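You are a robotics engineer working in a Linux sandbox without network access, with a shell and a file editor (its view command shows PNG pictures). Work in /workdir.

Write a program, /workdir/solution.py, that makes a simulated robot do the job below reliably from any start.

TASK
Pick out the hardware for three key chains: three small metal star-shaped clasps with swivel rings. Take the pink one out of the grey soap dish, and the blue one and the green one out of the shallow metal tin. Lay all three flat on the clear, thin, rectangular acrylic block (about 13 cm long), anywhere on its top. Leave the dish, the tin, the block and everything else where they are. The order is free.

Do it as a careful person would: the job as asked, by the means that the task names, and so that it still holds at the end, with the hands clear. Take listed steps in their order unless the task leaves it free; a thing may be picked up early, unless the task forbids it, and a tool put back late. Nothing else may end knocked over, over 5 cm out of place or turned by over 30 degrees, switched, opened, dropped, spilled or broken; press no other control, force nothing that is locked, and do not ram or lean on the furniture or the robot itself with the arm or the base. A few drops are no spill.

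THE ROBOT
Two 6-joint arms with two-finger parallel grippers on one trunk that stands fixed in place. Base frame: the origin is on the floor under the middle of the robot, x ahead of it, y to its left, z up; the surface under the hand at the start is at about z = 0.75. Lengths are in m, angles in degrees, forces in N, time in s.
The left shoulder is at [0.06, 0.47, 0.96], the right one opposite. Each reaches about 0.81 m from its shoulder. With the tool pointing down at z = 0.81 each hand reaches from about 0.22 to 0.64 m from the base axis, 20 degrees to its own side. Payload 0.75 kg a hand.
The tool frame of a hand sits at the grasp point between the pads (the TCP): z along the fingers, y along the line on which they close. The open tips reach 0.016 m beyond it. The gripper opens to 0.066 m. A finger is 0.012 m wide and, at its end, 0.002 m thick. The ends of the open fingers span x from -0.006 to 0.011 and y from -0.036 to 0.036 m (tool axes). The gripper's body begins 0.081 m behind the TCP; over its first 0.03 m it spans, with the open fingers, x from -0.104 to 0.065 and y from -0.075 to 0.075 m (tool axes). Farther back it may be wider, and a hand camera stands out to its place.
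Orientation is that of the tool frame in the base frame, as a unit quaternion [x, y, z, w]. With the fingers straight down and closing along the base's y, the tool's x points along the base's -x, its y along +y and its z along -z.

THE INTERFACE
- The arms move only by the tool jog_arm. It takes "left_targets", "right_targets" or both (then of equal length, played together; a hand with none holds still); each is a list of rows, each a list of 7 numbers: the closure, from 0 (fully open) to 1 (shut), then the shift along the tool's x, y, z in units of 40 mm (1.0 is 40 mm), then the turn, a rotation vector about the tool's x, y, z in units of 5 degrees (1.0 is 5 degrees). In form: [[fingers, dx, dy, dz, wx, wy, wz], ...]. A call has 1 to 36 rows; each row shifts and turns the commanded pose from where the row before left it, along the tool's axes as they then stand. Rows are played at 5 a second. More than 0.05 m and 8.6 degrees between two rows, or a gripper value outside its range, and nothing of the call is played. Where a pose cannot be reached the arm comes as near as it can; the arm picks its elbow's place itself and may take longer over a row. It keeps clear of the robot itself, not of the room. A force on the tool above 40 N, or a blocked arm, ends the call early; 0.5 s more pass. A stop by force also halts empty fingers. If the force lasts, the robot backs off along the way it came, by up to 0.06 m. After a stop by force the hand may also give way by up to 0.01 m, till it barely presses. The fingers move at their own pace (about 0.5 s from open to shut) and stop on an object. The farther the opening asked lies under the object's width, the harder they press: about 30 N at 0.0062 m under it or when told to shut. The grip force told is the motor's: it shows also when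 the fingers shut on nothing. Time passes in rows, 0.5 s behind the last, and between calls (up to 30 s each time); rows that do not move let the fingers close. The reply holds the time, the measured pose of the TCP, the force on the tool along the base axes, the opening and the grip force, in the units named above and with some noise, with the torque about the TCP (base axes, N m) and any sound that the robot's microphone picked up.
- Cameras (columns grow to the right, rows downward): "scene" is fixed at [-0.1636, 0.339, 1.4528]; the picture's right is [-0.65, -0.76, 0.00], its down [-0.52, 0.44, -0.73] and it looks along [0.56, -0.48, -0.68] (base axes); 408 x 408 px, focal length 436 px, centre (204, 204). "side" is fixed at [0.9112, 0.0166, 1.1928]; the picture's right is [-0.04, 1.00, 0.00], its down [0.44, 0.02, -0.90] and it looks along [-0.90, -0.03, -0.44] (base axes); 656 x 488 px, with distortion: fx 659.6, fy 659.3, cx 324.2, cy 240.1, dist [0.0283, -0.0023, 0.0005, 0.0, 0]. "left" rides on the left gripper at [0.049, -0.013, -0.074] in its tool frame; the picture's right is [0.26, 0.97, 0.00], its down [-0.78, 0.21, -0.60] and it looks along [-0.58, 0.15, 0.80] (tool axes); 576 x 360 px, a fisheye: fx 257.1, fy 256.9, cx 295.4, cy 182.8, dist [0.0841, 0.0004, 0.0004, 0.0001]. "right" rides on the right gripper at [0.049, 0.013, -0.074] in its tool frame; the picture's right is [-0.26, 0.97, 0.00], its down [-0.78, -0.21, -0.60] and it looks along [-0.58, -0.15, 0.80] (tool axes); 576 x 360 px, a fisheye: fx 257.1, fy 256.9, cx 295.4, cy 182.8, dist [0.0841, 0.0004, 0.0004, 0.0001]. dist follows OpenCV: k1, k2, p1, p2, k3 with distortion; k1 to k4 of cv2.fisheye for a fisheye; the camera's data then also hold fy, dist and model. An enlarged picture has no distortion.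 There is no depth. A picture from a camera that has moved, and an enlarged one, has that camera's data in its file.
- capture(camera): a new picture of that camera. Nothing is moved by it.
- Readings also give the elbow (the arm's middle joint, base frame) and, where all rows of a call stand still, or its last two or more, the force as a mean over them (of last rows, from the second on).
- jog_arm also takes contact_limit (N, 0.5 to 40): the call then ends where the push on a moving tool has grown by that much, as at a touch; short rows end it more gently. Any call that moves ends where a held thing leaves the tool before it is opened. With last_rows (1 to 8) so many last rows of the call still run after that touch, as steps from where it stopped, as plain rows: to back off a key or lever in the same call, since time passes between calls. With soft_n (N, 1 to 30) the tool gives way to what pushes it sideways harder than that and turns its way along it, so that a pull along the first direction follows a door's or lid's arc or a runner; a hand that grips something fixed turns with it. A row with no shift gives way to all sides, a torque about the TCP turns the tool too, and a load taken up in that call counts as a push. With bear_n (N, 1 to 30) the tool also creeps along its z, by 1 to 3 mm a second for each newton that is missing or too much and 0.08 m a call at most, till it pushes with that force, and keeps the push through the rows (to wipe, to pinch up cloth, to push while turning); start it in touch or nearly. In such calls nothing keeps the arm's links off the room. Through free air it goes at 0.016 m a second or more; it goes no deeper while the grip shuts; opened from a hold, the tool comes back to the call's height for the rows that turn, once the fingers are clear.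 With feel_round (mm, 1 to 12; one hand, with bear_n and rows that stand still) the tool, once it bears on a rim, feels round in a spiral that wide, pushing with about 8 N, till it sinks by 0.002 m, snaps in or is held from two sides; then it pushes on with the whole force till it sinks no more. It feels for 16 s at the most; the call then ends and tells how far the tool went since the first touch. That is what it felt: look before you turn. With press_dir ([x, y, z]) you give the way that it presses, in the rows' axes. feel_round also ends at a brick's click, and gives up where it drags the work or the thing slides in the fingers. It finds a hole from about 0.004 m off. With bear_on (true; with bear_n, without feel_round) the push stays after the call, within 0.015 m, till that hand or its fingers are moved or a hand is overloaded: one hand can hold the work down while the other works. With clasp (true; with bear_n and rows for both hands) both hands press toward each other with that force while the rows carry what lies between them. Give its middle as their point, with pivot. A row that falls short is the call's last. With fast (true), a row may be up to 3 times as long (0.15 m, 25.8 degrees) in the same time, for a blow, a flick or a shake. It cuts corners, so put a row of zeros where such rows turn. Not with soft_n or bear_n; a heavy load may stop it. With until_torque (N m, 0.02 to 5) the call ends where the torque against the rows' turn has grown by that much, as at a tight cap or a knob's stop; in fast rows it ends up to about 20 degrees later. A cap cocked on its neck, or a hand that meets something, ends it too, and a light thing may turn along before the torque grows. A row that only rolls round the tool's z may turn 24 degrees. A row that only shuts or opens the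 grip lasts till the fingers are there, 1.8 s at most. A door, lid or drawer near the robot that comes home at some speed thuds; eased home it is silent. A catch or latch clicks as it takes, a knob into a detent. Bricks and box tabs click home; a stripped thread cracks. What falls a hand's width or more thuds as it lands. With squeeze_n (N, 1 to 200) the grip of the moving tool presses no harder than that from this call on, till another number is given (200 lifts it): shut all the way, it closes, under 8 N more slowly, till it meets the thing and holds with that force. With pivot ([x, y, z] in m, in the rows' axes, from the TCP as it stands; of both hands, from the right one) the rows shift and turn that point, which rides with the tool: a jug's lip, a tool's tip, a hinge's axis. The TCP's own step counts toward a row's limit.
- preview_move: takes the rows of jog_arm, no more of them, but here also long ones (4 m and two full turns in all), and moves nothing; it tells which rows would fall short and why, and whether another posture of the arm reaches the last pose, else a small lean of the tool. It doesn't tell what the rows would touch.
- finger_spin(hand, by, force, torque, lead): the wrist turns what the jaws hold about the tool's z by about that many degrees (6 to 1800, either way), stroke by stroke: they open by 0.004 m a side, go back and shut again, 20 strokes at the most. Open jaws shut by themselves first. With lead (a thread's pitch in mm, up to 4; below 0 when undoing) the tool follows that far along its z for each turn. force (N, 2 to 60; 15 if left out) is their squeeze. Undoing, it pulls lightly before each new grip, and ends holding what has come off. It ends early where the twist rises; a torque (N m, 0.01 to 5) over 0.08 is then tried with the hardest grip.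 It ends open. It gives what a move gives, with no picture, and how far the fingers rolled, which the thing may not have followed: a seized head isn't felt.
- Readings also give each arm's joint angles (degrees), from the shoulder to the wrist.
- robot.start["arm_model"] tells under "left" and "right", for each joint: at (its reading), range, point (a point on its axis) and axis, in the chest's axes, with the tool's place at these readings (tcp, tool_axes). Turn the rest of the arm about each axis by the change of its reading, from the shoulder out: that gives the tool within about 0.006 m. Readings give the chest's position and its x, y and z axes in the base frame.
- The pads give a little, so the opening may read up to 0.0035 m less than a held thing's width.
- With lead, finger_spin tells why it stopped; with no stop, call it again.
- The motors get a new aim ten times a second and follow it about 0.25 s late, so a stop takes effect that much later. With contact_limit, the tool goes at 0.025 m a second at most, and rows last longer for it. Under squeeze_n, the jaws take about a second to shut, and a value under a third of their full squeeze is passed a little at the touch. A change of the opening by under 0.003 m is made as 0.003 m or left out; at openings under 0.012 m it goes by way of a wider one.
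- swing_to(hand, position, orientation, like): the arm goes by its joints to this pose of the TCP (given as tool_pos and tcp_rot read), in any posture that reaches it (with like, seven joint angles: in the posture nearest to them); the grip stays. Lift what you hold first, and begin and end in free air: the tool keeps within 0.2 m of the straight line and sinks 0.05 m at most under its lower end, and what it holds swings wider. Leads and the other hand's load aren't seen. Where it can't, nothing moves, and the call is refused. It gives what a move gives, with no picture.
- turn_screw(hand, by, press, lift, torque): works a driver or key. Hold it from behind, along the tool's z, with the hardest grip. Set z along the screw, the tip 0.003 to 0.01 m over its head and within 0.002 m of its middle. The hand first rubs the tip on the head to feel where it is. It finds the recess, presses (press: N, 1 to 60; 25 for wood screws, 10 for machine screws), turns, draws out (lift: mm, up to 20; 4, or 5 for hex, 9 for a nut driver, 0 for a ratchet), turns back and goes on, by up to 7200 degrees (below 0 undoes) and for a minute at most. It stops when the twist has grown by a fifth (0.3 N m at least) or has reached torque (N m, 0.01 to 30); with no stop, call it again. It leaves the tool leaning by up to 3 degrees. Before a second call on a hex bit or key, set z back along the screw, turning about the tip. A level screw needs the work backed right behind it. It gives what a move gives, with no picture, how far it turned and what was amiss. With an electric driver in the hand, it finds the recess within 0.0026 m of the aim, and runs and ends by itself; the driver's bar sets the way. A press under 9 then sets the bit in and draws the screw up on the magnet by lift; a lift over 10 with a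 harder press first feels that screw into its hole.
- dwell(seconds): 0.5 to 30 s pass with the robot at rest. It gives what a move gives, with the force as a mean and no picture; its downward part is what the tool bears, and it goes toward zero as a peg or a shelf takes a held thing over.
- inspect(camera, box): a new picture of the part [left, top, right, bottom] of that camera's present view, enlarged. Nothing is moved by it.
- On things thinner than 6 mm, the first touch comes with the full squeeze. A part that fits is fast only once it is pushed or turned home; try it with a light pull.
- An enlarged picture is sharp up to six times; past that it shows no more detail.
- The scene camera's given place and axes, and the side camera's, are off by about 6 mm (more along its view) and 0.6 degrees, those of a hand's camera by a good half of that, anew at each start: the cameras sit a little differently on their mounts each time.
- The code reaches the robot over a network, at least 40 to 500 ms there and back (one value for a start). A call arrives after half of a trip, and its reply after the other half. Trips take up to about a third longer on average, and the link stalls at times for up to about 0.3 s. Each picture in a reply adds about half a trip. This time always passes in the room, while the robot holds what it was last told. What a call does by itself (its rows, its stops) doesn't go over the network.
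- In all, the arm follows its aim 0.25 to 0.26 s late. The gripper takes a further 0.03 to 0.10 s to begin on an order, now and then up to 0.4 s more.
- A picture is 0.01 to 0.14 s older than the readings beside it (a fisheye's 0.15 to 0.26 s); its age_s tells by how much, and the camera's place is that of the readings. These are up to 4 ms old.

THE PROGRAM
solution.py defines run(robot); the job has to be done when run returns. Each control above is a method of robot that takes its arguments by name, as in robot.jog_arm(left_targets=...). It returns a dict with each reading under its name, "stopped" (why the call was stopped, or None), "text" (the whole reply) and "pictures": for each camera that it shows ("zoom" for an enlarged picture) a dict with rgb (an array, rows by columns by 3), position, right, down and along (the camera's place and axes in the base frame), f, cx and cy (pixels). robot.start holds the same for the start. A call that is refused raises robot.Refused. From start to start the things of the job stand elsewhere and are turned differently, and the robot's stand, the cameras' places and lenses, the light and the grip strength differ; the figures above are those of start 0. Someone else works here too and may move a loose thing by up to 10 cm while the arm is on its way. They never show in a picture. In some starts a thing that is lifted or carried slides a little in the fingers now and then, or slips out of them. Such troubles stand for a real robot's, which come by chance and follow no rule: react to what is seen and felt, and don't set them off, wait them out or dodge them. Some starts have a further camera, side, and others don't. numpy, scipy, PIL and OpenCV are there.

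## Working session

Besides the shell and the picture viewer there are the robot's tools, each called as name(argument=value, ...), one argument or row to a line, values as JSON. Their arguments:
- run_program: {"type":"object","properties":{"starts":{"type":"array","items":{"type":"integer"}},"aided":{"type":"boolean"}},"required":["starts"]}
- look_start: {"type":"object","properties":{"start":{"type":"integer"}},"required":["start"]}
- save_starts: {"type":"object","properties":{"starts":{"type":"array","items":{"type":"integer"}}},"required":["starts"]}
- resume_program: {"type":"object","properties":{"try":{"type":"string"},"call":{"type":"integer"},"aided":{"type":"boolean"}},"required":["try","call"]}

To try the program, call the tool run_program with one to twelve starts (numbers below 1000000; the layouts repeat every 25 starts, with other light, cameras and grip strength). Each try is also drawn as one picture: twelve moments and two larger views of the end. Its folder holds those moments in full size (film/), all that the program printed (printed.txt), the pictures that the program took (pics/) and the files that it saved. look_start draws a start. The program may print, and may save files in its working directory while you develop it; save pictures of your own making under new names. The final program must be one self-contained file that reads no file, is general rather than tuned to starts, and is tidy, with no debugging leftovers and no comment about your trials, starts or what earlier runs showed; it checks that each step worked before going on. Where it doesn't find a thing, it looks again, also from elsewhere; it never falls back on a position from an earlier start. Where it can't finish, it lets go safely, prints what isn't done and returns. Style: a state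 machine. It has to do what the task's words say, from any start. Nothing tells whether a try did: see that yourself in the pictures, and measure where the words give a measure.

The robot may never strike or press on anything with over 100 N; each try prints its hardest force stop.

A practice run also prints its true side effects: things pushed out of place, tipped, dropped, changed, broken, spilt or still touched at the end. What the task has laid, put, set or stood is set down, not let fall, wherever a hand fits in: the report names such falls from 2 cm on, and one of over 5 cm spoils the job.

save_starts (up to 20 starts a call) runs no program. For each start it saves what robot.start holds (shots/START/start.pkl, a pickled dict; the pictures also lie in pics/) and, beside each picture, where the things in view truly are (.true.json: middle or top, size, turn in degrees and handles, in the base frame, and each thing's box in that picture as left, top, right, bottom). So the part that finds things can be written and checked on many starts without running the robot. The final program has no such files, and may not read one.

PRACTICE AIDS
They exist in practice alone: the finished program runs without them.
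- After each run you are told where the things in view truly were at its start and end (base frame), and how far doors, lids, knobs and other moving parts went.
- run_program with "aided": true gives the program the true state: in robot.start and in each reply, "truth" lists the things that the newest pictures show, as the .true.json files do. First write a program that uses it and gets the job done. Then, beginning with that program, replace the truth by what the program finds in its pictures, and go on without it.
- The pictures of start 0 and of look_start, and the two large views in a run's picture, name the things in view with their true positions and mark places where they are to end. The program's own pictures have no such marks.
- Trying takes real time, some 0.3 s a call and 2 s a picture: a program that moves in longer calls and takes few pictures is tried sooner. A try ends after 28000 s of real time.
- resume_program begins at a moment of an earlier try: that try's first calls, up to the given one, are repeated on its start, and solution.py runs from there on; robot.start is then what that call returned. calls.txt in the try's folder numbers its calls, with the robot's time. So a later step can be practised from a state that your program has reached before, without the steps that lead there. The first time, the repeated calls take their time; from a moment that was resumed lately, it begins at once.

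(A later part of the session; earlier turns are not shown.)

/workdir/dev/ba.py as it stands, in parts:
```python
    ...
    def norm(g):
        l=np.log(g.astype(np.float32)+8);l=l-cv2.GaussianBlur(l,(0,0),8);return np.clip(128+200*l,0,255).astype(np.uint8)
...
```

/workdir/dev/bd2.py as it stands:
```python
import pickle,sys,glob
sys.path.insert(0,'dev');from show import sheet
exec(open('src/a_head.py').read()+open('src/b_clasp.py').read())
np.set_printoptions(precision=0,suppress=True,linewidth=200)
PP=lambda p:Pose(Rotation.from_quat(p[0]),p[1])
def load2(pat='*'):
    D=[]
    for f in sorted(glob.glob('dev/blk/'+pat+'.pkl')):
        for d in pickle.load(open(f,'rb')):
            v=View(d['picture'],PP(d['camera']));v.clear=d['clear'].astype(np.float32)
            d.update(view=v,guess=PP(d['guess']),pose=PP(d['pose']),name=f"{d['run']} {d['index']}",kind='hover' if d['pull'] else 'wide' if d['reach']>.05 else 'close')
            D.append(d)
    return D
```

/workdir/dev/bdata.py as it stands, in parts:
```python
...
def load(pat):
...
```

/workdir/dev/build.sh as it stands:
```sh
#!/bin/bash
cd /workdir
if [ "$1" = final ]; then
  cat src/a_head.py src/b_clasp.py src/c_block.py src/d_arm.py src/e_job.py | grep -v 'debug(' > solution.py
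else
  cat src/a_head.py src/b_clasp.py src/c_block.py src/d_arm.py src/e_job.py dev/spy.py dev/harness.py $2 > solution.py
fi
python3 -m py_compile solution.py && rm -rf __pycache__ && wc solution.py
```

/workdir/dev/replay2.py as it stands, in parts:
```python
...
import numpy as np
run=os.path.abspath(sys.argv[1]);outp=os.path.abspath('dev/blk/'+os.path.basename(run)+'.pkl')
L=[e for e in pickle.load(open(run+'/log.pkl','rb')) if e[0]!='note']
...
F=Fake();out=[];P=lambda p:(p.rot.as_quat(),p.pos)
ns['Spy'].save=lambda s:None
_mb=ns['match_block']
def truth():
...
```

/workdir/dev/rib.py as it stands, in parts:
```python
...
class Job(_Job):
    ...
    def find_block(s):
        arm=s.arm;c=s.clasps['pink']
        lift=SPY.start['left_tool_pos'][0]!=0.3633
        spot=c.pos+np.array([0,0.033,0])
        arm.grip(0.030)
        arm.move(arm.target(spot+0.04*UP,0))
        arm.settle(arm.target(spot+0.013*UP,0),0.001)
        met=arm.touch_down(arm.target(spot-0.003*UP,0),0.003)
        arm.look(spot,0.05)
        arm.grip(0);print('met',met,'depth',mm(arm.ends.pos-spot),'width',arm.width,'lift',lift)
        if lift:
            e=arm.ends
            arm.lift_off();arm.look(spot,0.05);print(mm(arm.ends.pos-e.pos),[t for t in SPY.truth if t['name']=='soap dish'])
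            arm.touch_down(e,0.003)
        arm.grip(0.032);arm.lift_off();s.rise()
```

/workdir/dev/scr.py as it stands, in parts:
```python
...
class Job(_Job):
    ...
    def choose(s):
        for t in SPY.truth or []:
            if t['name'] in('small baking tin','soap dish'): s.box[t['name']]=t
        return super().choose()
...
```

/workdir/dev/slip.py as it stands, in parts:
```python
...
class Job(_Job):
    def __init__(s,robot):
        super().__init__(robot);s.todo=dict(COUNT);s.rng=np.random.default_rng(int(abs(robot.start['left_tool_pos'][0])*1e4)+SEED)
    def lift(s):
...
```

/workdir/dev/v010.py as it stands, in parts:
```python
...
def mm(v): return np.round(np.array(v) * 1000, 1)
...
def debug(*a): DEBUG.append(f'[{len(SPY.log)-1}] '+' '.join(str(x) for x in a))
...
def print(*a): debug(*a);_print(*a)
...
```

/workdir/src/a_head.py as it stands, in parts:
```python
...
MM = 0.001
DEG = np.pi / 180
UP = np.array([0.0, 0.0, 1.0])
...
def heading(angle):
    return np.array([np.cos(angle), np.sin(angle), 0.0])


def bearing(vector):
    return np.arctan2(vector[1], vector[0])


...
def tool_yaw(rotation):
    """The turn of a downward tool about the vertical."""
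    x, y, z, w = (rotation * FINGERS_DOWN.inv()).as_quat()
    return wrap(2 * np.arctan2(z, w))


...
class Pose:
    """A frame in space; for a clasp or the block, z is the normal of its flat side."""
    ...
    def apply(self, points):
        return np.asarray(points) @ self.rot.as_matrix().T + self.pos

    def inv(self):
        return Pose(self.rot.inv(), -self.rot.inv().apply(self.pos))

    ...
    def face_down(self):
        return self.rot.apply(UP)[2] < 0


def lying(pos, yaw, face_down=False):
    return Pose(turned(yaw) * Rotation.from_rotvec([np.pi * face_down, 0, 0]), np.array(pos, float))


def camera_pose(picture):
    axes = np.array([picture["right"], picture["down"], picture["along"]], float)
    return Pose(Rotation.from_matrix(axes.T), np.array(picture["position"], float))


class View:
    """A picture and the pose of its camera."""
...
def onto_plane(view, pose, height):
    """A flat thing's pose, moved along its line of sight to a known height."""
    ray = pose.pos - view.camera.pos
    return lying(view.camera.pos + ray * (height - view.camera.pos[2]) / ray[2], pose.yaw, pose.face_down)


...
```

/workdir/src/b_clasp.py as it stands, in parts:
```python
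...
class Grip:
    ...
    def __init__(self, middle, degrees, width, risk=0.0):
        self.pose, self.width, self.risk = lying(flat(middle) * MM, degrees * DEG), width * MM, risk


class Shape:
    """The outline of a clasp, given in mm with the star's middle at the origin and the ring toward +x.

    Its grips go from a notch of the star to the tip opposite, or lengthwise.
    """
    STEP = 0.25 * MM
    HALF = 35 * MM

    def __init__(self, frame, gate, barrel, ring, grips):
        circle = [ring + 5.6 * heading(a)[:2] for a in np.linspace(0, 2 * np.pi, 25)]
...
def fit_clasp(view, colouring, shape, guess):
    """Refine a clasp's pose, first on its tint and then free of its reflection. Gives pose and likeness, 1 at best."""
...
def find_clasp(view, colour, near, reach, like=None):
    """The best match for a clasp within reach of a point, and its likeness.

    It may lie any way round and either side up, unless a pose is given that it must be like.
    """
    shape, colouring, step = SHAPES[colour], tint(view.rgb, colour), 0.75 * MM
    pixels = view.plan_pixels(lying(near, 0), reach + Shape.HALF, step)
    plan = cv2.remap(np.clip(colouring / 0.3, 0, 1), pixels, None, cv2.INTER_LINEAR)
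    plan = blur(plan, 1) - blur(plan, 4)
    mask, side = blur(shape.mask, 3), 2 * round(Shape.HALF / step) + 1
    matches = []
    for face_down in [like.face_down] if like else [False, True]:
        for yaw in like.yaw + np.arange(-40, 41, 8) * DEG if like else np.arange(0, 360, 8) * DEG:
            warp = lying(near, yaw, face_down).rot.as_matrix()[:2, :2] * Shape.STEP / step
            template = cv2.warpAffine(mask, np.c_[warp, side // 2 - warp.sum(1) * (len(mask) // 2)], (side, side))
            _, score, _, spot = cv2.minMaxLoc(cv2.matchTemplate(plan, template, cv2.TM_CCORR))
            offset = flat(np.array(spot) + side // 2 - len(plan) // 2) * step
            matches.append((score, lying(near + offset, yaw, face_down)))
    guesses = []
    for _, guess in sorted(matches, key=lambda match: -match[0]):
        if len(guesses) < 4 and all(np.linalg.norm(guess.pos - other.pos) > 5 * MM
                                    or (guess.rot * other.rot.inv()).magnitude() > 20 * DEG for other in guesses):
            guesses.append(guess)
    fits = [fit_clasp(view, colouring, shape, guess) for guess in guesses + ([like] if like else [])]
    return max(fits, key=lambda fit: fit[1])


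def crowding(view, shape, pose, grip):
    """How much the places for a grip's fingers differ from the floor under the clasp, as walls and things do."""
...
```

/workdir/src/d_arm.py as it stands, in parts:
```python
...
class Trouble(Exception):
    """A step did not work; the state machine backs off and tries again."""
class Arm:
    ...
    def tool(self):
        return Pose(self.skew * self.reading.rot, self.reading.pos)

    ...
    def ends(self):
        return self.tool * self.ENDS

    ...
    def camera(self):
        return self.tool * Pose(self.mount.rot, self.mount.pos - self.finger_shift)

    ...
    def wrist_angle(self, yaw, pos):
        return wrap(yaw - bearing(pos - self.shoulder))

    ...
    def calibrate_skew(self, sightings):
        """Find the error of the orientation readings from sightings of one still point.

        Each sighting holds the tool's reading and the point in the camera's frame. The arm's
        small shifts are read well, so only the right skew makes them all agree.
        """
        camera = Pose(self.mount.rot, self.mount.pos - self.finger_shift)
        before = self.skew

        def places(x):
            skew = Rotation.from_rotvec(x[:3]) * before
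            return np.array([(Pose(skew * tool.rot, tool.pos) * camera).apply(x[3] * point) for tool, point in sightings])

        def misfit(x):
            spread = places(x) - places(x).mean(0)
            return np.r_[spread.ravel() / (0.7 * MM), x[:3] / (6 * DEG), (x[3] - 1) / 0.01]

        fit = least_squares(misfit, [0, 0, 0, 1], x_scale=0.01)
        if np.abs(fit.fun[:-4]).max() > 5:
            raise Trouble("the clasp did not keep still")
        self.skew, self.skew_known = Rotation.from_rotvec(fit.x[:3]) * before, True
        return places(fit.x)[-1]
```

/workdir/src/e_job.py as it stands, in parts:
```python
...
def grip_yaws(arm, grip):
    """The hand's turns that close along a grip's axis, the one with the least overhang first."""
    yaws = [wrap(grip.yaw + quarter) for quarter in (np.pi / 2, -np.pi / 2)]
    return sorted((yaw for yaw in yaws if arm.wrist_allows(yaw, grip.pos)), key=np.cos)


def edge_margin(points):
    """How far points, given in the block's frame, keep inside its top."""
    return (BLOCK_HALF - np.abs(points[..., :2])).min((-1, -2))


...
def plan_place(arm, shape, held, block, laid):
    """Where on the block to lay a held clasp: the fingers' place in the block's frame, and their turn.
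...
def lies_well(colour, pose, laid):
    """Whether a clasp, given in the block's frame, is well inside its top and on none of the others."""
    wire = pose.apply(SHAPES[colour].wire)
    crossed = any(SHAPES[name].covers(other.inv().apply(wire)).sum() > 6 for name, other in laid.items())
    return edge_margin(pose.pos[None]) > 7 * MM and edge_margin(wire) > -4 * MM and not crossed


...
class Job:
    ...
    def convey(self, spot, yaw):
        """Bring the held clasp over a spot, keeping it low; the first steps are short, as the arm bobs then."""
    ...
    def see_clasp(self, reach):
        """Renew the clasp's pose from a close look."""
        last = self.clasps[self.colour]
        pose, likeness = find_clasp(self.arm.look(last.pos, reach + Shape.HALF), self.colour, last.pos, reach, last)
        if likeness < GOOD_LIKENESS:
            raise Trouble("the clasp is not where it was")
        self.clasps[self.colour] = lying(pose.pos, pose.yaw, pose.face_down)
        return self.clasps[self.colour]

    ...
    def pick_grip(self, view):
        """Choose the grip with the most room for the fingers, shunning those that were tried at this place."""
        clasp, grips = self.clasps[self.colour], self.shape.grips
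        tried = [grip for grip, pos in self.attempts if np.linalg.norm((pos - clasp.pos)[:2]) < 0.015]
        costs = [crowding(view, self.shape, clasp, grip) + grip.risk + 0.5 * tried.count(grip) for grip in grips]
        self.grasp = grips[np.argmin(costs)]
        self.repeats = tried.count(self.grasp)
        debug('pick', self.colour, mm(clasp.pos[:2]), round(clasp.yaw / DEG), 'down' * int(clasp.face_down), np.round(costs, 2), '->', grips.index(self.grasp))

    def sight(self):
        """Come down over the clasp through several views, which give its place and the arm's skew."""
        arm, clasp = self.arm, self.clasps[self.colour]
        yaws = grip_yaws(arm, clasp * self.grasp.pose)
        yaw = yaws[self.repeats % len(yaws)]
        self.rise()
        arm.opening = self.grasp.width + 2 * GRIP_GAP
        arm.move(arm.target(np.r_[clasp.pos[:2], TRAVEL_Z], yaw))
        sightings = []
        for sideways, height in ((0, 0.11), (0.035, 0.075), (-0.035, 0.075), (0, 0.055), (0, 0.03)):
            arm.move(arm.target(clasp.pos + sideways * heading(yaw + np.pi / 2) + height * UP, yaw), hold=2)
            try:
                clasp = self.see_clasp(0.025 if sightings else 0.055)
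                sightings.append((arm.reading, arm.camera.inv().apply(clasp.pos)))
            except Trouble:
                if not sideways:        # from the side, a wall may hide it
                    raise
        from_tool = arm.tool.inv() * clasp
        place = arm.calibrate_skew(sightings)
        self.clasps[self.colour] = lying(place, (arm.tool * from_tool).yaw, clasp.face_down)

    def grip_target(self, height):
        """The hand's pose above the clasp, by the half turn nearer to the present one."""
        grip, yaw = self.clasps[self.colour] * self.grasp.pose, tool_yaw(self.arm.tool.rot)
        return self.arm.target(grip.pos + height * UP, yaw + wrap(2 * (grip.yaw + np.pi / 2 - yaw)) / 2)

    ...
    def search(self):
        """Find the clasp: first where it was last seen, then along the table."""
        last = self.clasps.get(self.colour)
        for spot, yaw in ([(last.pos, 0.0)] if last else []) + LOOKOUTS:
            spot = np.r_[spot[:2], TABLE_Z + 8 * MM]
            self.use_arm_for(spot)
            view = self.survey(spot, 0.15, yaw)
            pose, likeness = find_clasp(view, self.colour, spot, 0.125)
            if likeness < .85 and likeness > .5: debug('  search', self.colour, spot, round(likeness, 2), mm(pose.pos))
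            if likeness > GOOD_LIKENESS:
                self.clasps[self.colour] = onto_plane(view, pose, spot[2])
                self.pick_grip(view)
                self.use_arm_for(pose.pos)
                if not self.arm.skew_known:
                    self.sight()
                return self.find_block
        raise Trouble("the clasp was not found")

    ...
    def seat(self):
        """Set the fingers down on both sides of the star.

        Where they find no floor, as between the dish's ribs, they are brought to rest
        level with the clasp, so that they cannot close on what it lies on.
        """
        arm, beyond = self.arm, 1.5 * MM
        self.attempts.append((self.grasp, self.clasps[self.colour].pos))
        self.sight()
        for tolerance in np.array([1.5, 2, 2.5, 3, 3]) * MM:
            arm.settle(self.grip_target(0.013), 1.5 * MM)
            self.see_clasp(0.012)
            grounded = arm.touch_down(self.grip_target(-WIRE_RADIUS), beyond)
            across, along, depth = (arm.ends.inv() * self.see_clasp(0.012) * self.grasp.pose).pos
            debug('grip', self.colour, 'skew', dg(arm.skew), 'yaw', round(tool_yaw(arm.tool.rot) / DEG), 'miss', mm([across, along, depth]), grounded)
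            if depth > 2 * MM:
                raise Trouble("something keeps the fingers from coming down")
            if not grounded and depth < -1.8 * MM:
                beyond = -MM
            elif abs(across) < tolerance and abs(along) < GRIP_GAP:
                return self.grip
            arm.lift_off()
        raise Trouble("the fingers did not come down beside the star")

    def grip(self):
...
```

View /workdir/dev/a.png

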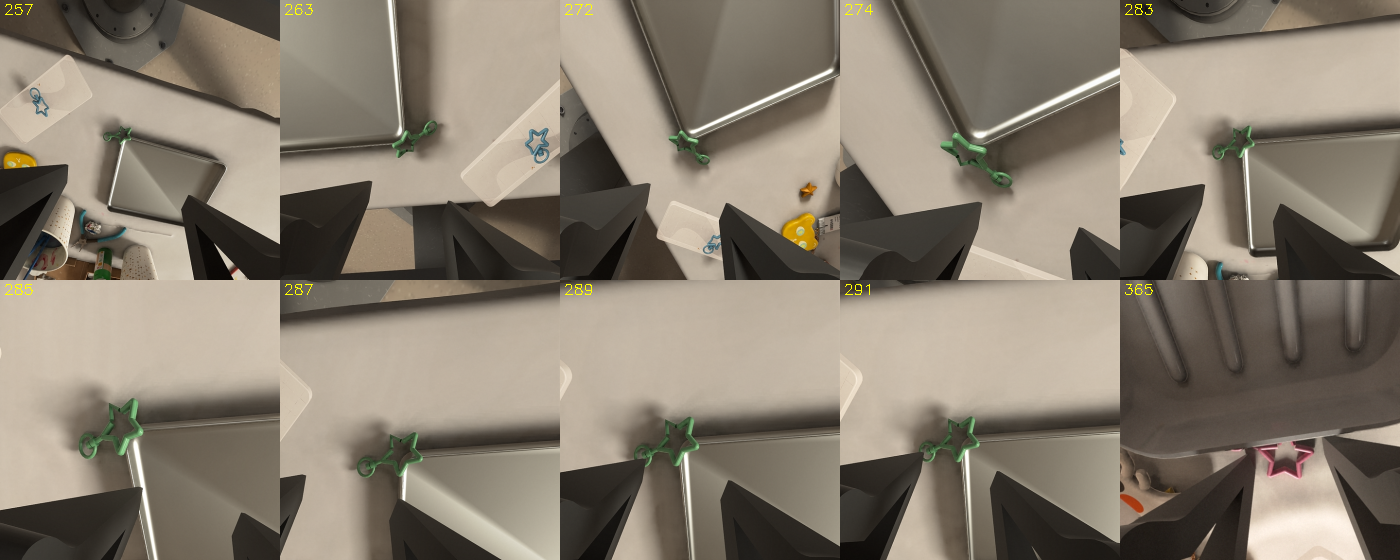

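```bash
cd /workdir; cp -r src /tmp/src_019; python3 - <<'E'
s=open('src/b_clasp.py').read()
s=s.replace('''    It may lie any way round and either side up, unless a pose is given that it must be like.
''','''    It may lie any way round and either side up, unless a pose is given that it must be like.
    Where nothing flat matches well, it may be leaning on a wall.
''')
s=s.replace('''    fits = [fit_clasp(view, colouring, shape, guess) for guess in guesses + ([like] if like else [])]
    return max(fits, key=lambda fit: fit[1])
''','''
    def best_fit(guesses):
        return max((fit_clasp(view, colouring, shape, guess) for guess in guesses), key=lambda fit: fit[1])

    pose, likeness = best_fit(guesses + ([like] if like else []))
    if 0.4 < likeness < 0.85:
        tilts = [Rotation.from_rotvec(35 * DEG * heading(way)) for way in np.arange(0, 360, 60) * DEG]
        leaning = best_fit([Pose(tilt * pose.rot, pose.pos) for tilt in tilts])
        if leaning[1] > max(likeness + 0.06, 0.75):
            return leaning
    return pose, likeness
''')
open('src/b_clasp.py','w').write(s)
E
cat > dev/tl.py <<'E'
import time
exec(open('dev/bd2.py').read())
L=pickle.load(open('runs/015_start26/log.pkl','rb'))
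for seq in([257,263],[266,272,274],[277,283,285,287,289,291],[408,414,416],[419,425],[428,434,436,438,440,442]):
    last=None
    for i in seq:
        if L[i][0]!='inspect': continue
        pic=L[i][2]['pictures']['zoom'];v=View(pic,camera_pose(pic));t=time.time()
        p,l=find_clasp(v,'green',np.array([.313,.08,.76]),.05,last);last=p
        print(i,round(l,2),p.pos*1000,round(p.yaw/DEG),p.rot.apply(UP)*100,round(time.time()-t,1))
E
python3 dev/tl.py
```

```text
257 0.8 [319.  79. 739.] -78 [10. 30. 95.] 0.8
263 0.81 [312.  80. 755.] -71 [-49. -40.  77.] 0.7
266 0.81 [319.  79. 737.] -78 [ 7. 28. 96.] 0.9
272 0.77 [313.  78. 753.] -70 [-50. -40.  77.] 0.7
274 0.75 [314.  80. 754.] -70 [-49. -40.  77.] 0.8
277 0.82 [319.  79. 738.] -78 [ 7. 27. 96.] 0.8
283 0.92 [316.  79. 753.] -71 [-51. -39.  77.] 1.0
285 0.87 [313.  80. 754.] -71 [-51. -40.  76.] 0.3
287 0.89 [322.  80. 746.] -78 [-15.  -0.  99.] 0.3
289 0.88 [316.  79. 753.] -71 [-47. -38.  79.] 0.3
291 0.91 [315.  79. 756.] -71 [-51. -42.  75.] 0.3
408 0.82 [319.  79. 738.] -79 [ 8. 31. 95.] 0.8
414 0.26 [311.  81. 782.] -70 [  5. -13.  99.] 0.4
416 0.41 [315.  81. 753.] -76 [  1. -16.  99.] 0.8
419 0.81 [319.  79. 740.] -78 [ 9. 29. 95.] 0.9
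425 0.78 [312.  79. 753.] -70 [-50. -39.  77.] 0.8
428 0.8 [319.  79. 738.] -78 [ 8. 31. 95.] 0.8
434 0.91 [315.  82. 749.] -73 [24.  6. 97.] 0.3
436 0.86 [317.  80. 744.] -78 [-13.   2.  99.] 0.3
438 0.89 [316.  82. 757.] -70 [ 49. -17.  85.] 0.4
440 0.93 [315.  81. 753.] -73 [ 12. -12.  99.] 0.4
442 0.93 [316.  81. 754.] -72 [ 13. -18.  97.] 0.3
```

```bash
cd /workdir; python3 - <<'E'
s=open('dev/replay2.py').read()
a=s.index("_mb=ns['match_block']");b=s.index("try:\n    with")
s=s[:a]+'''_fc=ns['find_clasp'];Rotation=ns['Rotation'];Pose=ns['Pose']
def truth(pos):
    for i in range(F.i,F.i-3,-1):
        T=[t for t in L[i][2].get('truth') or [] if t['name']=='star key clasp' and np.linalg.norm((t['centre']-pos)[:2])<.03]
        if T: return min(T,key=lambda t:np.linalg.norm((t['centre']-pos)[:2]))['tilt']
def fc(view,colour,near,reach,like=None):
    pose,l=_fc(view,colour,near,reach,like);rec=dict(run=os.path.basename(run),i=F.i,colour=colour,l=l,tilt=np.degrees(np.arccos(abs(pose.rot.apply([0,0,1])[2]))),true=truth(pose.pos),like=like is not None,reach=reach)
    if .4<l<.88:
        c=ns['tint'](view.rgb,colour)
        p2,l2=max((ns['fit_clasp'](view,c,ns['SHAPES'][colour],Pose(Rotation.from_rotvec(.61*ns['heading'](w))*pose.rot,pose.pos)) for w in np.arange(6)*np.pi/3),key=lambda f:f[1])
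        rec.update(l2=l2,tilt2=np.degrees(np.arccos(abs(p2.rot.apply([0,0,1])[2]))))
    out.append(rec);return pose,l
ns['find_clasp']=fc
'''+s[b:]
open('dev/replay3.py','w').write(s.replace("dev/blk/","dev/tilt/"))
E
mkdir -p dev/tilt; (ls -d runs/019* runs/012* runs/011_start[347] runs/013* runs/015* | OMP_NUM_THREADS=1 xargs -P2 -n1 python3 dev/replay3.py) > /tmp/rp3.txt 2>&1; cat /tmp/rp3.txt | wc -l
```

```text
Still running in the background as job /tmp/bash_jobs.1000/1cc184b7b3a0 (pid 5892).
```

```bash
cd /workdir; grep -c . /tmp/rp3.txt; grep stopped /tmp/rp3.txt; python3 - <<'E'
import pickle,glob,numpy as np
R=sum((pickle.load(open(f,'rb')) for f in sorted(glob.glob('dev/tilt/*.pkl'))),[])
print(len(R),sum('l2' in r for r in R))
G=[r for r in R if r['l']>.62]
for lo,hi in((0,8),(8,20),(20,90)):
    K=[r for r in G if r['true'] is not None and lo<=min(r['true'],180-r['true'])<hi]
    print('true tilt',lo,hi,len(K),'fit tilt pct',np.round(np.percentile([r['tilt'] for r in K],[50,90,99,100])) if K else '', 'lik',np.round(np.percentile([r['l'] for r in K],[1,5,20,50]),2) if K else '')
for r in R:
    if 'l2' in r and r['l2']>max(r['l']+.04,.7) and not(r['run']=='015_start26' and r['colour']=='green' and r['i']>255): print(r['run'],r['i'],r['colour'],round(r['l'],2),round(r['l2'],2),round(r['tilt']),round(r['tilt2']),r['true'],r['like'],r['reach'])
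print([(r['run'],r['i'],round(r['tilt']),r['true'],round(r['l'],2),r['reach']) for r in G if r['tilt']>17 and r['reach']<.1][:30])
E
```

```text
64
2721 281
true tilt 0 8 1983 fit tilt pct [ 2.  3.  5. 12.] lik [0.73 0.83 0.92 0.97]
true tilt 8 20 150 fit tilt pct [ 9. 12. 13. 14.] lik [0.83 0.87 0.93 0.96]
true tilt 20 90 62 fit tilt pct [23. 38. 39. 39.] lik [0.78 0.8  0.83 0.89]
013_start8 295 blue 0.82 0.86 8 5 5 True 0.012
[('015_start2', 151, 23, 24, np.float64(0.92), 0.055), ('015_start2', 153, 23, 24, np.float64(0.96), 0.025), ('015_start2', 155, 23, 24, np.float64(0.89), 0.025), ('015_start2', 157, 23, 24, np.float64(0.92), 0.025), ('015_start2', 159, 23, 24, np.float64(0.92), 0.025), ('015_start2', 163, 22, 24, np.float64(0.88), 0.012), ('015_start2', 169, 22, 23, np.float64(0.84), 0.012), ('015_start2', 179, 23, 24, np.float64(0.91), 0.055), ('015_start2', 181, 23, 24, np.float64(0.93), 0.025), ('015_start2', 183, 22, 24, np.float64(0.86), 0.025), ('015_start2', 185, 23, 24, np.float64(0.91), 0.025), ('015_start2', 187, 23, 24, np.float64(0.9), 0.025), ('015_start2', 191, 23, 24, np.float64(0.89), 0.012), ('015_start2', 198, 23, 24, np.float64(0.84), 0.012), ('015_start2', 202, 23, 24, np.float64(0.88), 0.012), ('015_start2', 212, 23, 24, np.float64(0.85), 0.012), ('015_start2', 216, 23, 23, np.float64(0.84), 0.012), ('015_start2', 404, 35, 37, np.float64(0.94), 0.055), ('015_start2', 406, 34, 37, np.float64(0.95), 0.025), ('015_start2', 426, 35, 37, np.float64(0.94), 0.055), ('015_start2', 428, 35, 37, np.float64(0.84), 0.025), ('015_start2', 430, 36, 37, np.float64(0.96), 0.025), ('015_start2', 432, 36, 37, np.float64(0.93), 0.025), ('015_start2', 434, 36, 37, np.float64(0.93), 0.025), ('015_start26', 272, 39, 45, np.float64(0.75), 0.055), ('015_start26', 283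, 22, 45, np.float64(0.8), 0.055), ('015_start26', 285, 39, 45, np.float64(0.87), 0.025), ('015_start26', 289, 39, 45, np.float64(0.91), 0.025), ('015_start26', 291, 39, 45, np.float64(0.92), 0.025), ('015_start26', 414, 39, 45, np.float64(0.8), 0.055)]
```

```bash
cd /workdir; python3 - <<'E'
s=open('src/a_head.py').read()
s=s.replace('''        return self.rot.apply(UP)[2] < 0

''','''        return self.rot.apply(UP)[2] < 0

    @property
    def leans(self):
        return abs(self.rot.apply(UP)[2]) < np.cos(15 * DEG)

    def moved_to(self, pos):
        """The same flat thing at another place, rid of any slight tilt, which is an error of the fit."""
        return Pose(self.rot, pos) if self.leans else lying(pos, self.yaw, self.face_down)

''')
s=s.replace('''    return lying(view.camera.pos + ray * (height - view.camera.pos[2]) / ray[2], pose.yaw, pose.face_down)
''','''    return pose.moved_to(view.camera.pos + ray * (height - view.camera.pos[2]) / ray[2])
''')
open('src/a_head.py','w').write(s)

s=open('src/b_clasp.py').read()
s=s.replace('''width * MM, risk

''','''width * MM, risk

    def slope(self, clasp):
        """How much higher one finger meets a leaning clasp than the other."""
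        return self.width * abs((clasp * self.pose).rot.apply([1, 0, 0])[2])

    def on(self, clasp):
        """The grip's place in the room, level with the lower of the two points that the fingers meet."""
        pose = clasp * self.pose
        return lying(pose.pos - self.slope(clasp) / 2 * UP, pose.yaw)

''')
open('src/b_clasp.py','w').write(s)

s=open('src/e_job.py').read()
def rep(a,b):
    global s
    assert s.count(a)==1,a
    s=s.replace(a,b)
rep('''        self.clasps[self.colour] = lying(pose.pos, pose.yaw, pose.face_down)
''','''        self.clasps[self.colour] = pose.moved_to(pose.pos)
''')
rep('''        costs = [crowding(view, self.shape, clasp, grip) + grip.risk + 0.5 * tried.count(grip) for grip in grips]
''','''        costs = [crowding(view, self.shape, clasp, grip) + grip.risk + grip.slope(clasp) / 0.015
                 + 0.5 * tried.count(grip) for grip in grips]
''')
rep("yaws = grip_yaws(arm, clasp * self.grasp.pose)","yaws = grip_yaws(arm, self.grasp.on(clasp))")
rep('''        place = arm.calibrate_skew(sightings)
        self.clasps[self.colour] = lying(place, (arm.tool * from_tool).yaw, clasp.face_down)
''','''        place = arm.calibrate_skew(sightings)
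        if place is not None:
            self.clasps[self.colour] = (arm.tool * from_tool).moved_to(place)
        elif not arm.skew_known:
            raise Trouble("the clasp did not keep still")
''')
rep("grip, yaw = self.clasps[self.colour] * self.grasp.pose, tool_yaw","grip, yaw = self.grasp.on(self.clasps[self.colour]), tool_yaw")
rep("across, along, depth = (arm.ends.inv() * self.see_clasp(0.012) * self.grasp.pose).pos","across, along, depth = arm.ends.inv().apply(self.grasp.on(self.see_clasp(0.012)).pos)")
rep('''                self.clasps[self.colour] = onto_plane(view, pose, spot[2])
''','''                pose = onto_plane(view, pose, spot[2])
                still_leans = last and last.leans and np.linalg.norm(last.pos - pose.pos) < 0.012
                self.clasps[self.colour] = last if still_leans else pose      # a lean shows best from near by
''')
rep('''is well inside its top and on none of the others."""''','''is flat, well inside its top and on none of the others."""''')
rep('''edge_margin(wire) > -4 * MM and not crossed''','''edge_margin(wire) > -4 * MM and not crossed and not pose.leans''')
open('src/e_job.py','w').write(s)

s=open('src/d_arm.py').read()
rep('''        small shifts are read well, so only the right skew makes them all agree.
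''','''        small shifts are read well, so only the right skew makes them all agree. Gives the
        point's place in the room, or None where they cannot be made to agree.
''')
rep('''            raise Trouble("the clasp did not keep still")
''','''            return None
''')
open('src/d_arm.py','w').write(s)
E
cat > dev/rim.py <<'E'

# drops each clasp on its container's rim or on the block's edge; fakes a moved block otherwise
COUNT=dict(blue=1,green=2,pink=2)
_Job=Job
class Job(_Job):
    def __init__(s,robot):
        super().__init__(robot);s.todo=dict(COUNT);s.rng=np.random.default_rng(int(abs(robot.start['left_tool_pos'][0])*1e4)+SEED);s.fake=dict.fromkeys(COUNT,True);s.home={}
    def box(s,name):
        for n,kw,r in SPY.log[::-1]:
            for t in r.get('truth') or []:
                if t['name']==name and 'centre' in t: return lying(t['centre'],t['yaw']*DEG),np.array(t['size'][:2])/2
    def lift(s):
        nxt=super().lift();arm=s.arm
        box,half=s.box('soap dish' if s.colour=='pink' else 'small baking tin')
        begin=arm.ends.pos
        inside=lambda p:np.all(np.abs(box.inv().apply(p)[:2])<half)
        if s.todo[s.colour]<=0 or not inside(begin):
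            if s.fake[s.colour]:
                s.fake[s.colour]=False
                y=np.clip(s.block.pos[1]+s.rng.choice([-1,1])*s.rng.uniform(.025,.08),s.home.setdefault('y',s.box('small baking tin')[0].pos[1])-.27,s.home['y']-.17)
                d=np.array([s.rng.uniform(-.005,.03),y-s.block.pos[1],0]);a=s.rng.uniform(-25,25)
                s.block=lying(s.block.pos+d,s.block.yaw+a*DEG);debug('faked',mm(d),round(a),round(s.block.yaw/DEG))
            return nxt
        s.todo[s.colour]-=1;s.tries[s.colour]=0
        spot,turn=plan_place(arm,s.shape,s.held,s.block,s.laid);goal=s.block.apply(spot);L=np.linalg.norm(goal-begin)
        share=next(t for t in np.linspace(0,1,200) if not inside(begin+t*(goal-begin)))+s.rng.uniform(-.012,.006)/L
        pos=begin+share*(goal-begin)
        w=np.interp(share,[0,1],[arm.wrist_angle(tool_yaw(arm.tool.rot),begin),arm.wrist_angle(s.block.yaw+turn,goal)])
        s.convey(pos,bearing(pos-arm.shoulder)+w)
        s.clasps[s.colour],s.held=arm.ends*s.held,None
        arm.grip(arm.width+0.01)
        debug('dropped',s.colour,round(share,2),[(t['centre'],t['tilt']) for t in SPY.truth if t['name']=='star key clasp' and np.linalg.norm(np.subtract(t['centre'],pos)[:2])<.03])
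        return s.choose
SEED=0
E
dev/build.sh dev dev/rim.py; python3 - <<'E'
import pickle
L=pickle.load(open('/workdir/runs/019_start82/log.pkl','rb'))
print([t for t in L[8][2]['truth']+L[-1][2]['truth'] if t['name'] in('soap dish','small baking tin')])
E
```

```text
 1163  6432 55915 solution.py
[{'name': 'small baking tin', 'centre': [0.32, 0.22, 0.757], 'size': [0.17, 0.13, 0.014], 'yaw': -90.0, 'tilt': 0, 'foot_top_z': [0.75, 0.764]}, {'name': 'small baking tin', 'centre': [0.324, 0.216, 0.757], 'size': [0.17, 0.13, 0.014], 'yaw': -90.0, 'tilt': 0, 'foot_top_z': [0.75, 0.764]}, {'name': 'soap dish', 'centre': [0.289, -0.169, 0.762], 'size': [0.125, 0.09, 0.024], 'yaw': 0.0, 'tilt': 0, 'foot_top_z': [0.75, 0.774]}]
```

run_program(
  starts=[76,104,127,133],
  aided=true,
)

```text
start 76: the program ran to its end; ended at 542 s after 410 calls; force stops 0; side effects: clasp blue tipped; clasp pink tipped; picture: runs/020_start76/film.png
truly, at the start (base frame, m): star key clasp middle [0.338, -0.219, 0.761], turned -95.0 degrees; acrylic block top [0.303, -0.031, 0.759], turned -47.0 degrees; star key clasp middle [0.371, 0.146, 0.756], turned -90.0 degrees; star key clasp middle [0.37, 0.196, 0.756], turned -90.0 degrees; thick paintbrush middle [0.481, -0.033, 0.845], turned 124.0 degrees; medium paintbrush middle [0.487, -0.018, 0.832], turned 127.0 degrees; thin paintbrush middle [0.485, -0.007, 0.826], turned 154.0 degrees; case snap tab middle [0.52, -0.052, 0.817], turned to -0.0 degrees (shut 0.0, open 25.0); paper rinse cup middle [0.469, -0.009, 0.806], turned -90.0 degrees; blue swivel ring middle [0.377, 0.158, 0.756], turned to -0.0 degrees (shut 0.0, open 360.0); green swivel ring middle [0.383, 0.173, 0.756], turned to 0.0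 degrees (shut 0.0, open 360.0); blue clasp gate middle [0.365, 0.151, 0.756], turned to -0.0 degrees (shut 0.0, open 28.0); green clasp gate middle [0.363, 0.187, 0.756], turned to -0.0 degrees (shut 0.0, open 28.0); small baking tin middle [0.37, 0.17, 0.757], turned -90.0 degrees; clay cat charm middle [0.41, -0.14, 0.757], turned -90.0 degrees; yellow swivel ring middle [0.405, -0.117, 0.752], turned to -0.0 degrees (shut -100.0, open 100.0)
truly, at the end (base frame, m): star key clasp middle [0.318, -0.062, 0.761], turned 71.0 degrees; acrylic block top [0.303, -0.03, 0.759], turned -45.0 degrees; star key clasp middle [0.31, -0.029, 0.761], turned 26.0 degrees; star key clasp middle [0.277, 0.004, 0.761], turned -99.0 degrees; unpainted bear middle [0.321, 0.41, 0.754], turned -75.0 degrees; unpainted bear middle [0.301, 0.48, 0.754], turned -110.0 degrees; unpainted heart middle [0.384, 0.45, 0.754], turned -80.0 degrees; soap dish middle [0.338, -0.219, 0.762], turned 0.0 degrees; unpainted heart middle [0.399, 0.515, 0.754], turned -125.0 degrees; acrylic clay roller middle [0.36, 0.593, 0.762], turned -87.0 degrees; silicone clay shaper middle [0.51, 0.455, 0.753], turned 7.0 degrees; small baking tin middle [0.372, 0.169, 0.757], turned -90.0 degrees; varnish brush middle [0.54, 0.41, 0.754], turned -10.0 degrees; clay cat charm middle [0.41, -0.14, 0.757], turned -90.0 degrees; ink pad lid middle [0.568, -0.39, 0.763], turned to -0.0 degrees (shut 0.0, open 170.0); charm clasp middle [0.407, -0.137, 0.752], turned to 0.0 degrees (shut 0.0, open 360.0)
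truly, parts that move: case snap tab turns from 0 (shut) to 25 (open) degrees: -0 at the start, -0 to -0 on the way, -0 at the end; blue swivel ring turns from 0 (shut) to 360 (open) degrees: -0 at the start, -0 to 1.7 on the way, 1.7 at the end; green swivel ring turns from 0 (shut) to 360 (open) degrees: 0 at the start, -6.9 to 0 on the way, -6.9 at the end; blue clasp gate turns from 0 (shut) to 28 (open) degrees: -0 at the start, -0 to 2.9 on the way, -0 at the end; green clasp gate turns from 0 (shut) to 28 (open) degrees: -0 at the start, -0 to -0 on the way, -0 at the end; yellow swivel ring turns from -100 (shut) to 100 (open) degrees: -0 at the start, -0 to -0 on the way, -0 at the end; case lid turns from 0 (shut) to 136 (open) degrees: 136.2 at the start, 136.2 to 136.2 on the way, 136.2 at the end; pink swivel ring turns from 0 (shut) to 360 (open) degrees: 2.8 at the start, -10.2 to 3 on the way, -2.9 at the end
All three clasps lie on the block.

start 104: the program ran to its end; ended at 751 s after 574 calls; force stops 0; side effects: none; picture: runs/020_start104/film.png
truly, at the start (base frame, m): star key clasp middle [0.338, -0.219, 0.761], turned -95.0 degrees; acrylic block top [0.296, -0.032, 0.759], turned 54.0 degrees; star key clasp middle [0.371, 0.146, 0.756], turned -90.0 degrees; star key clasp middle [0.37, 0.196, 0.756], turned -90.0 degrees; paper cup middle [0.552, 0.168, 0.806], turned -90.0 degrees; green clasp gate middle [0.363, 0.187, 0.756], turned to -0.0 degrees (shut 0.0, open 28.0); green swivel ring middle [0.383, 0.173, 0.756], turned to 0.0 degrees (shut 0.0, open 360.0); thick paintbrush middle [0.481, -0.033, 0.845], turned 124.0 degrees; bottle cap middle [0.562, 0.096, 0.841], turned -43.0 degrees;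 small baking tin middle [0.37, 0.17, 0.757], turned -90.0 degrees; blue swivel ring middle [0.377, 0.158, 0.756], turned to -0.0 degrees (shut 0.0, open 360.0); pink clasp gate middle [0.331, -0.226, 0.762], turned to -0.0 degrees (shut 0.0, open 28.0); soap dish middle [0.34, -0.22, 0.762], turned 0.0 degrees; blue clasp gate middle [0.365, 0.151, 0.756], turned to -0.0 degrees (shut 0.0, open 28.0); clay cat charm middle [0.41, -0.14, 0.757], turned -90.0 degrees; pink swivel ring middle [0.348, -0.242, 0.761], turned to 2.8 degrees (shut 0.0, open 360.0)
truly, at the end (base frame, m): star key clasp middle [0.319, 0.005, 0.761], turned -119.0 degrees; acrylic block top [0.295, -0.031, 0.759], turned 54.0 degrees; star key clasp middle [0.292, -0.024, 0.761], turned 159.0 degrees; star key clasp middle [0.268, -0.06, 0.761], turned -13.0 degrees; unpainted bear middle [0.321, 0.41, 0.754], turned -75.0 degrees; unpainted bear middle [0.301, 0.48, 0.754], turned -110.0 degrees; unpainted heart middle [0.384, 0.45, 0.754], turned -80.0 degrees; unpainted heart middle [0.399, 0.516, 0.754], turned -125.0 degrees; soap dish middle [0.341, -0.213, 0.762], turned 0.0 degrees; acrylic clay roller middle [0.36, 0.593, 0.762], turned -87.0 degrees; silicone clay shaper middle [0.51, 0.455, 0.753], turned 7.0 degrees; small baking tin middle [0.368, 0.166, 0.757], turned -90.0 degrees; varnish brush middle [0.54, 0.41, 0.754], turned -10.0 degrees; ink pad lid middle [0.568, -0.39, 0.763], turned to -0.0 degrees (shut 0.0, open 170.0); clay cat charm middle [0.41, -0.14, 0.757], turned -90.0 degrees; charm clasp middle [0.407, -0.137, 0.752], turned to 0.0 degrees (shut 0.0, open 360.0)
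truly, parts that move: green clasp gate turns from 0 (shut) to 28 (open) degrees: -0 at the start, -0 to -0 on the way, -0 at the end; green swivel ring turns from 0 (shut) to 360 (open) degrees: 0 at the start, -6 to 0 on the way, -6 at the end; blue swivel ring turns from 0 (shut) to 360 (open) degrees: -0 at the start, -0.6 to 1.9 on the way, 1.9 at the end; pink clasp gate turns from 0 (shut) to 28 (open) degrees: -0 at the start, -0 to -0 on the way, -0 at the end; blue clasp gate turns from 0 (shut) to 28 (open) degrees: -0 at the start, -0 to 3 on the way, -0 at the end; pink swivel ring turns from 0 (shut) to 360 (open) degrees: 2.8 at the start, -14.1 to 3.3 on the way, -0.9 at the end; yellow swivel ring turns from -100 (shut) to 100 (open) degrees: -0 at the start, -0 to -0 on the way, -0 at the end; pliers handle turns from 0 (shut) to 34 (open) degrees: -0 at the start, -0 to -0 on the way, -0 at the end
seat, blue clasp: something keeps the fingers from coming down
grip, pink clasp: the fingers did not close on the clasp alone
carry, pink clasp: the right arm was stopped: stopped in row 2 (right hand): the held thing left the tool; the commanded pose is now the measured one
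All three clasps lie on the block.

start 127: the program ran to its end; ended at 724 s after 572 calls; force stops 0; side effects: clasp blue tipped; clasp pink tipped; picture: runs/020_start127/film.png
truly, at the start (base frame, m): star key clasp middle [0.338, -0.219, 0.761], turned -95.0 degrees; acrylic block top [0.295, -0.004, 0.759], turned 11.0 degrees; star key clasp middle [0.371, 0.146, 0.756], turned -90.0 degrees; star key clasp middle [0.37, 0.196, 0.756], turned -90.0 degrees; thick paintbrush middle [0.481, -0.033, 0.845], turned 124.0 degrees; medium paintbrush middle [0.487, -0.018, 0.832], turned 127.0 degrees; thin paintbrush middle [0.485, -0.007, 0.826], turned 154.0 degrees; paper rinse cup middle [0.469, -0.009, 0.806], turned -90.0 degrees; bear key charm middle [0.396, -0.067, 0.754], turned -90.0 degrees; acrylic block middle [0.295, -0.004, 0.754], turned 11.0 degrees; case snap tab middle [0.52, -0.052, 0.817], turned to -0.0 degrees (shut 0.0, open 25.0); clay cat charm middle [0.41, -0.14, 0.757], turned -90.0 degrees; clay star bead middle [0.412, -0.013, 0.754], turned -90.0 degrees; glue tube middle [0.475, -0.066, 0.756], turned -90.0 degrees; pink clasp gate middle [0.33, -0.226, 0.762], turned to -0.0 degrees (shut 0.0, open 28.0); soap dish middle [0.34, -0.22, 0.762], turned 0.0 degrees
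truly, at the end (base frame, m): star key clasp middle [0.266, -0.016, 0.761], turned -176.0 degrees; acrylic block top [0.296, -0.011, 0.759], turned 11.0 degrees; star key clasp middle [0.294, -0.001, 0.761], turned 75.0 degrees; star key clasp middle [0.322, -0.017, 0.761], turned 63.0 degrees; unpainted bear middle [0.321, 0.41, 0.754], turned -75.0 degrees; unpainted bear middle [0.301, 0.48, 0.754], turned -110.0 degrees; unpainted heart middle [0.384, 0.45, 0.754], turned -80.0 degrees; soap dish middle [0.342, -0.218, 0.762], turned -2.0 degrees; unpainted heart middle [0.399, 0.515, 0.754], turned -125.0 degrees; acrylic clay roller middle [0.36, 0.593, 0.762], turned -87.0 degrees; silicone clay shaper middle [0.51, 0.455, 0.753], turned 7.0 degrees; varnish brush middle [0.54, 0.41, 0.754], turned -10.0 degrees; small baking tin middle [0.381, 0.144, 0.757], turned -88.0 degrees; clay cat charm middle [0.41, -0.14, 0.757], turned -90.0 degrees; ink pad lid middle [0.568, -0.39, 0.763], turned to -0.0 degrees (shut 0.0, open 170.0); ink pad middle [0.57, -0.39, 0.755], turned -82.0 degrees
truly, parts that move: case snap tab turns from 0 (shut) to 25 (open) degrees: -0 at the start, -0 to -0 on the way, -0 at the end; pink clasp gate turns from 0 (shut) to 28 (open) degrees: -0 at the start, -0 to -0 on the way, -0 at the end; pink swivel ring turns from 0 (shut) to 360 (open) degrees: 2.8 at the start, -3.5 to 2.8 on the way, -3.5 at the end; green clasp gate turns from 0 (shut) to 28 (open) degrees: -0 at the start, -0 to 28 on the way, -0 at the end; green swivel ring turns from 0 (shut) to 360 (open) degrees: 0 at the start, 0 to 11.1 on the way, 11.1 at the end; blue swivel ring turns from 0 (shut) to 360 (open) degrees: -0 at the start, -0.5 to 1.3 on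 the way, -0.5 at the end; blue clasp gate turns from 0 (shut) to 28 (open) degrees: -0 at the start, -0 to 2.9 on the way, -0 at the end; pliers handle turns from 0 (shut) to 34 (open) degrees: -0 at the start, -0 to -0 on the way, -0 at the end
seat, blue clasp: something keeps the fingers from coming down
seat, green clasp: something keeps the fingers from coming down
seat, green clasp: something keeps the fingers from coming down
seat, green clasp: something keeps the fingers from coming down
seat, green clasp: something keeps the fingers from coming down
seat, green clasp: something keeps the fingers from coming down
All three clasps lie on the block.

start 133: the program ran to its end; ended at 1944 s after 1173 calls; force stops 0; side effects: clasp blue tipped; clasp pink tipped; clasp green tipped; clasp pink was dropped, not set down; picture: runs/020_start133/film.png
truly, at the start (base frame, m): star key clasp middle [0.388, -0.269, 0.761], turned -95.0 degrees; acrylic block top [0.359, -0.029, 0.759], turned -5.0 degrees; star key clasp middle [0.421, 0.096, 0.756], turned -90.0 degrees; star key clasp middle [0.42, 0.146, 0.756], turned -90.0 degrees; thick paintbrush middle [0.531, -0.083, 0.845], turned 124.0 degrees; pink clasp gate middle [0.38, -0.276, 0.762], turned to -0.0 degrees (shut 0.0, open 28.0); soap dish middle [0.39, -0.27, 0.762], turned 0.0 degrees; clay cat charm middle [0.46, -0.19, 0.757], turned -90.0 degrees; pink swivel ring middle [0.398, -0.292, 0.761], turned to 2.8 degrees (shut 0.0, open 360.0); bear key charm middle [0.446, -0.117, 0.754], turned -90.0 degrees; medium paintbrush middle [0.537, -0.068, 0.832], turned 127.0 degrees; thin paintbrush middle [0.535, -0.057, 0.826], turned 154.0 degrees; paper rinse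 cup middle [0.519, -0.059, 0.806], turned -90.0 degrees; case snap tab middle [0.57, -0.102, 0.817], turned to -0.0 degrees (shut 0.0, open 25.0); clay star bead middle [0.462, -0.063, 0.754], turned -90.0 degrees; acrylic block middle [0.359, -0.029, 0.754], turned -5.0 degrees
truly, at the end (base frame, m): star key clasp middle [0.192, 0.13, 0.054], turned -33.0 degrees; acrylic block top [0.36, -0.03, 0.759], turned -5.0 degrees; star key clasp middle [0.389, 0.029, 0.764], turned -168.0 degrees; star key clasp middle [0.329, -0.024, 0.761], turned -134.0 degrees; unpainted bear middle [0.371, 0.36, 0.754], turned -75.0 degrees; unpainted bear middle [0.351, 0.43, 0.754], turned -110.0 degrees; soap dish middle [0.391, -0.284, 0.762], turned 0.0 degrees; unpainted heart middle [0.434, 0.4, 0.754], turned -80.0 degrees; unpainted heart middle [0.449, 0.465, 0.754], turned -125.0 degrees; acrylic clay roller middle [0.41, 0.543, 0.762], turned -87.0 degrees; clay cat charm middle [0.46, -0.19, 0.757], turned -90.0 degrees; silicone clay shaper middle [0.56, 0.405, 0.753], turned 7.0 degrees; small baking tin middle [0.418, 0.117, 0.757], turned -79.0 degrees; bear key charm middle [0.446, -0.117, 0.754], turned -90.0 degrees; soft clay lump middle [0.405, 0.66, 0.767]; varnish brush middle [0.59, 0.36, 0.754], turned -10.0 degrees
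truly, parts that move: pink clasp gate turns from 0 (shut) to 28 (open) degrees: -0 at the start, -0 to -0 on the way, -0 at the end; pink swivel ring turns from 0 (shut) to 360 (open) degrees: 2.8 at the start, 1.7 to 3 on the way, 1.7 at the end; case snap tab turns from 0 (shut) to 25 (open) degrees: -0 at the start, -0 to -0 on the way, -0 at the end; green clasp gate turns from 0 (shut) to 28 (open) degrees: -0 at the start, -0 to -0 on the way, -0 at the end; green swivel ring turns from 0 (shut) to 360 (open) degrees: 0 at the start, -4.4 to 0 on the way, -1.5 at the end; blue swivel ring turns from 0 (shut) to 360 (open) degrees: -0 at the start, -0 to 8.3 on the way, 8.3 at the end; blue clasp gate turns from 0 (shut) to 28 (open) degrees: -0 at the start, -0 to 2.3 on the way, -0 at the end; pliers handle turns from 0 (shut) to 34 (open) degrees: -0 at the start, -0 to -0 on the way, -0 at the end
search, blue clasp: the clasp is not where it was
seat, blue clasp: something keeps the fingers from coming down
seat, blue clasp: something keeps the fingers from coming down
seat, blue clasp: something keeps the fingers from coming down
lay, green clasp: the left arm was stopped: stopped in row 1 (left hand): the held thing left the tool; the commanded pose is now the measured one
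seat, pink clasp: something keeps the fingers from coming down
seat, pink clasp: something keeps the fingers from coming down
find_block, pink clasp: the right arm was stopped: stopped in row 5 (right hand): the held thing left the tool; the commanded pose is now the measured one
seat, blue clasp: something keeps the fingers from coming down
seat, blue clasp: something keeps the fingers from coming down
seat, blue clasp: something keeps the fingers from coming down
search, pink clasp: the clasp was not found
search, pink clasp: the clasp was not found
search, pink clasp: the clasp was not found
seat, blue clasp: something keeps the fingers from coming down
seat, blue clasp: something keeps the fingers from coming down
seat, blue clasp: something keeps the fingers from coming down
search, pink clasp: the clasp was not found
search, pink clasp: the clasp was not found
search, pink clasp: the clasp was not found
seat, blue clasp: something keeps the fingers from coming down
grip, blue clasp: the fingers did not close on the clasp alone
search, blue clasp: the clasp was not found
search, pink clasp: the clasp was not found
search, pink clasp: the clasp was not found
search, pink clasp: the clasp was not found
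Not on the block: blue, pink
```

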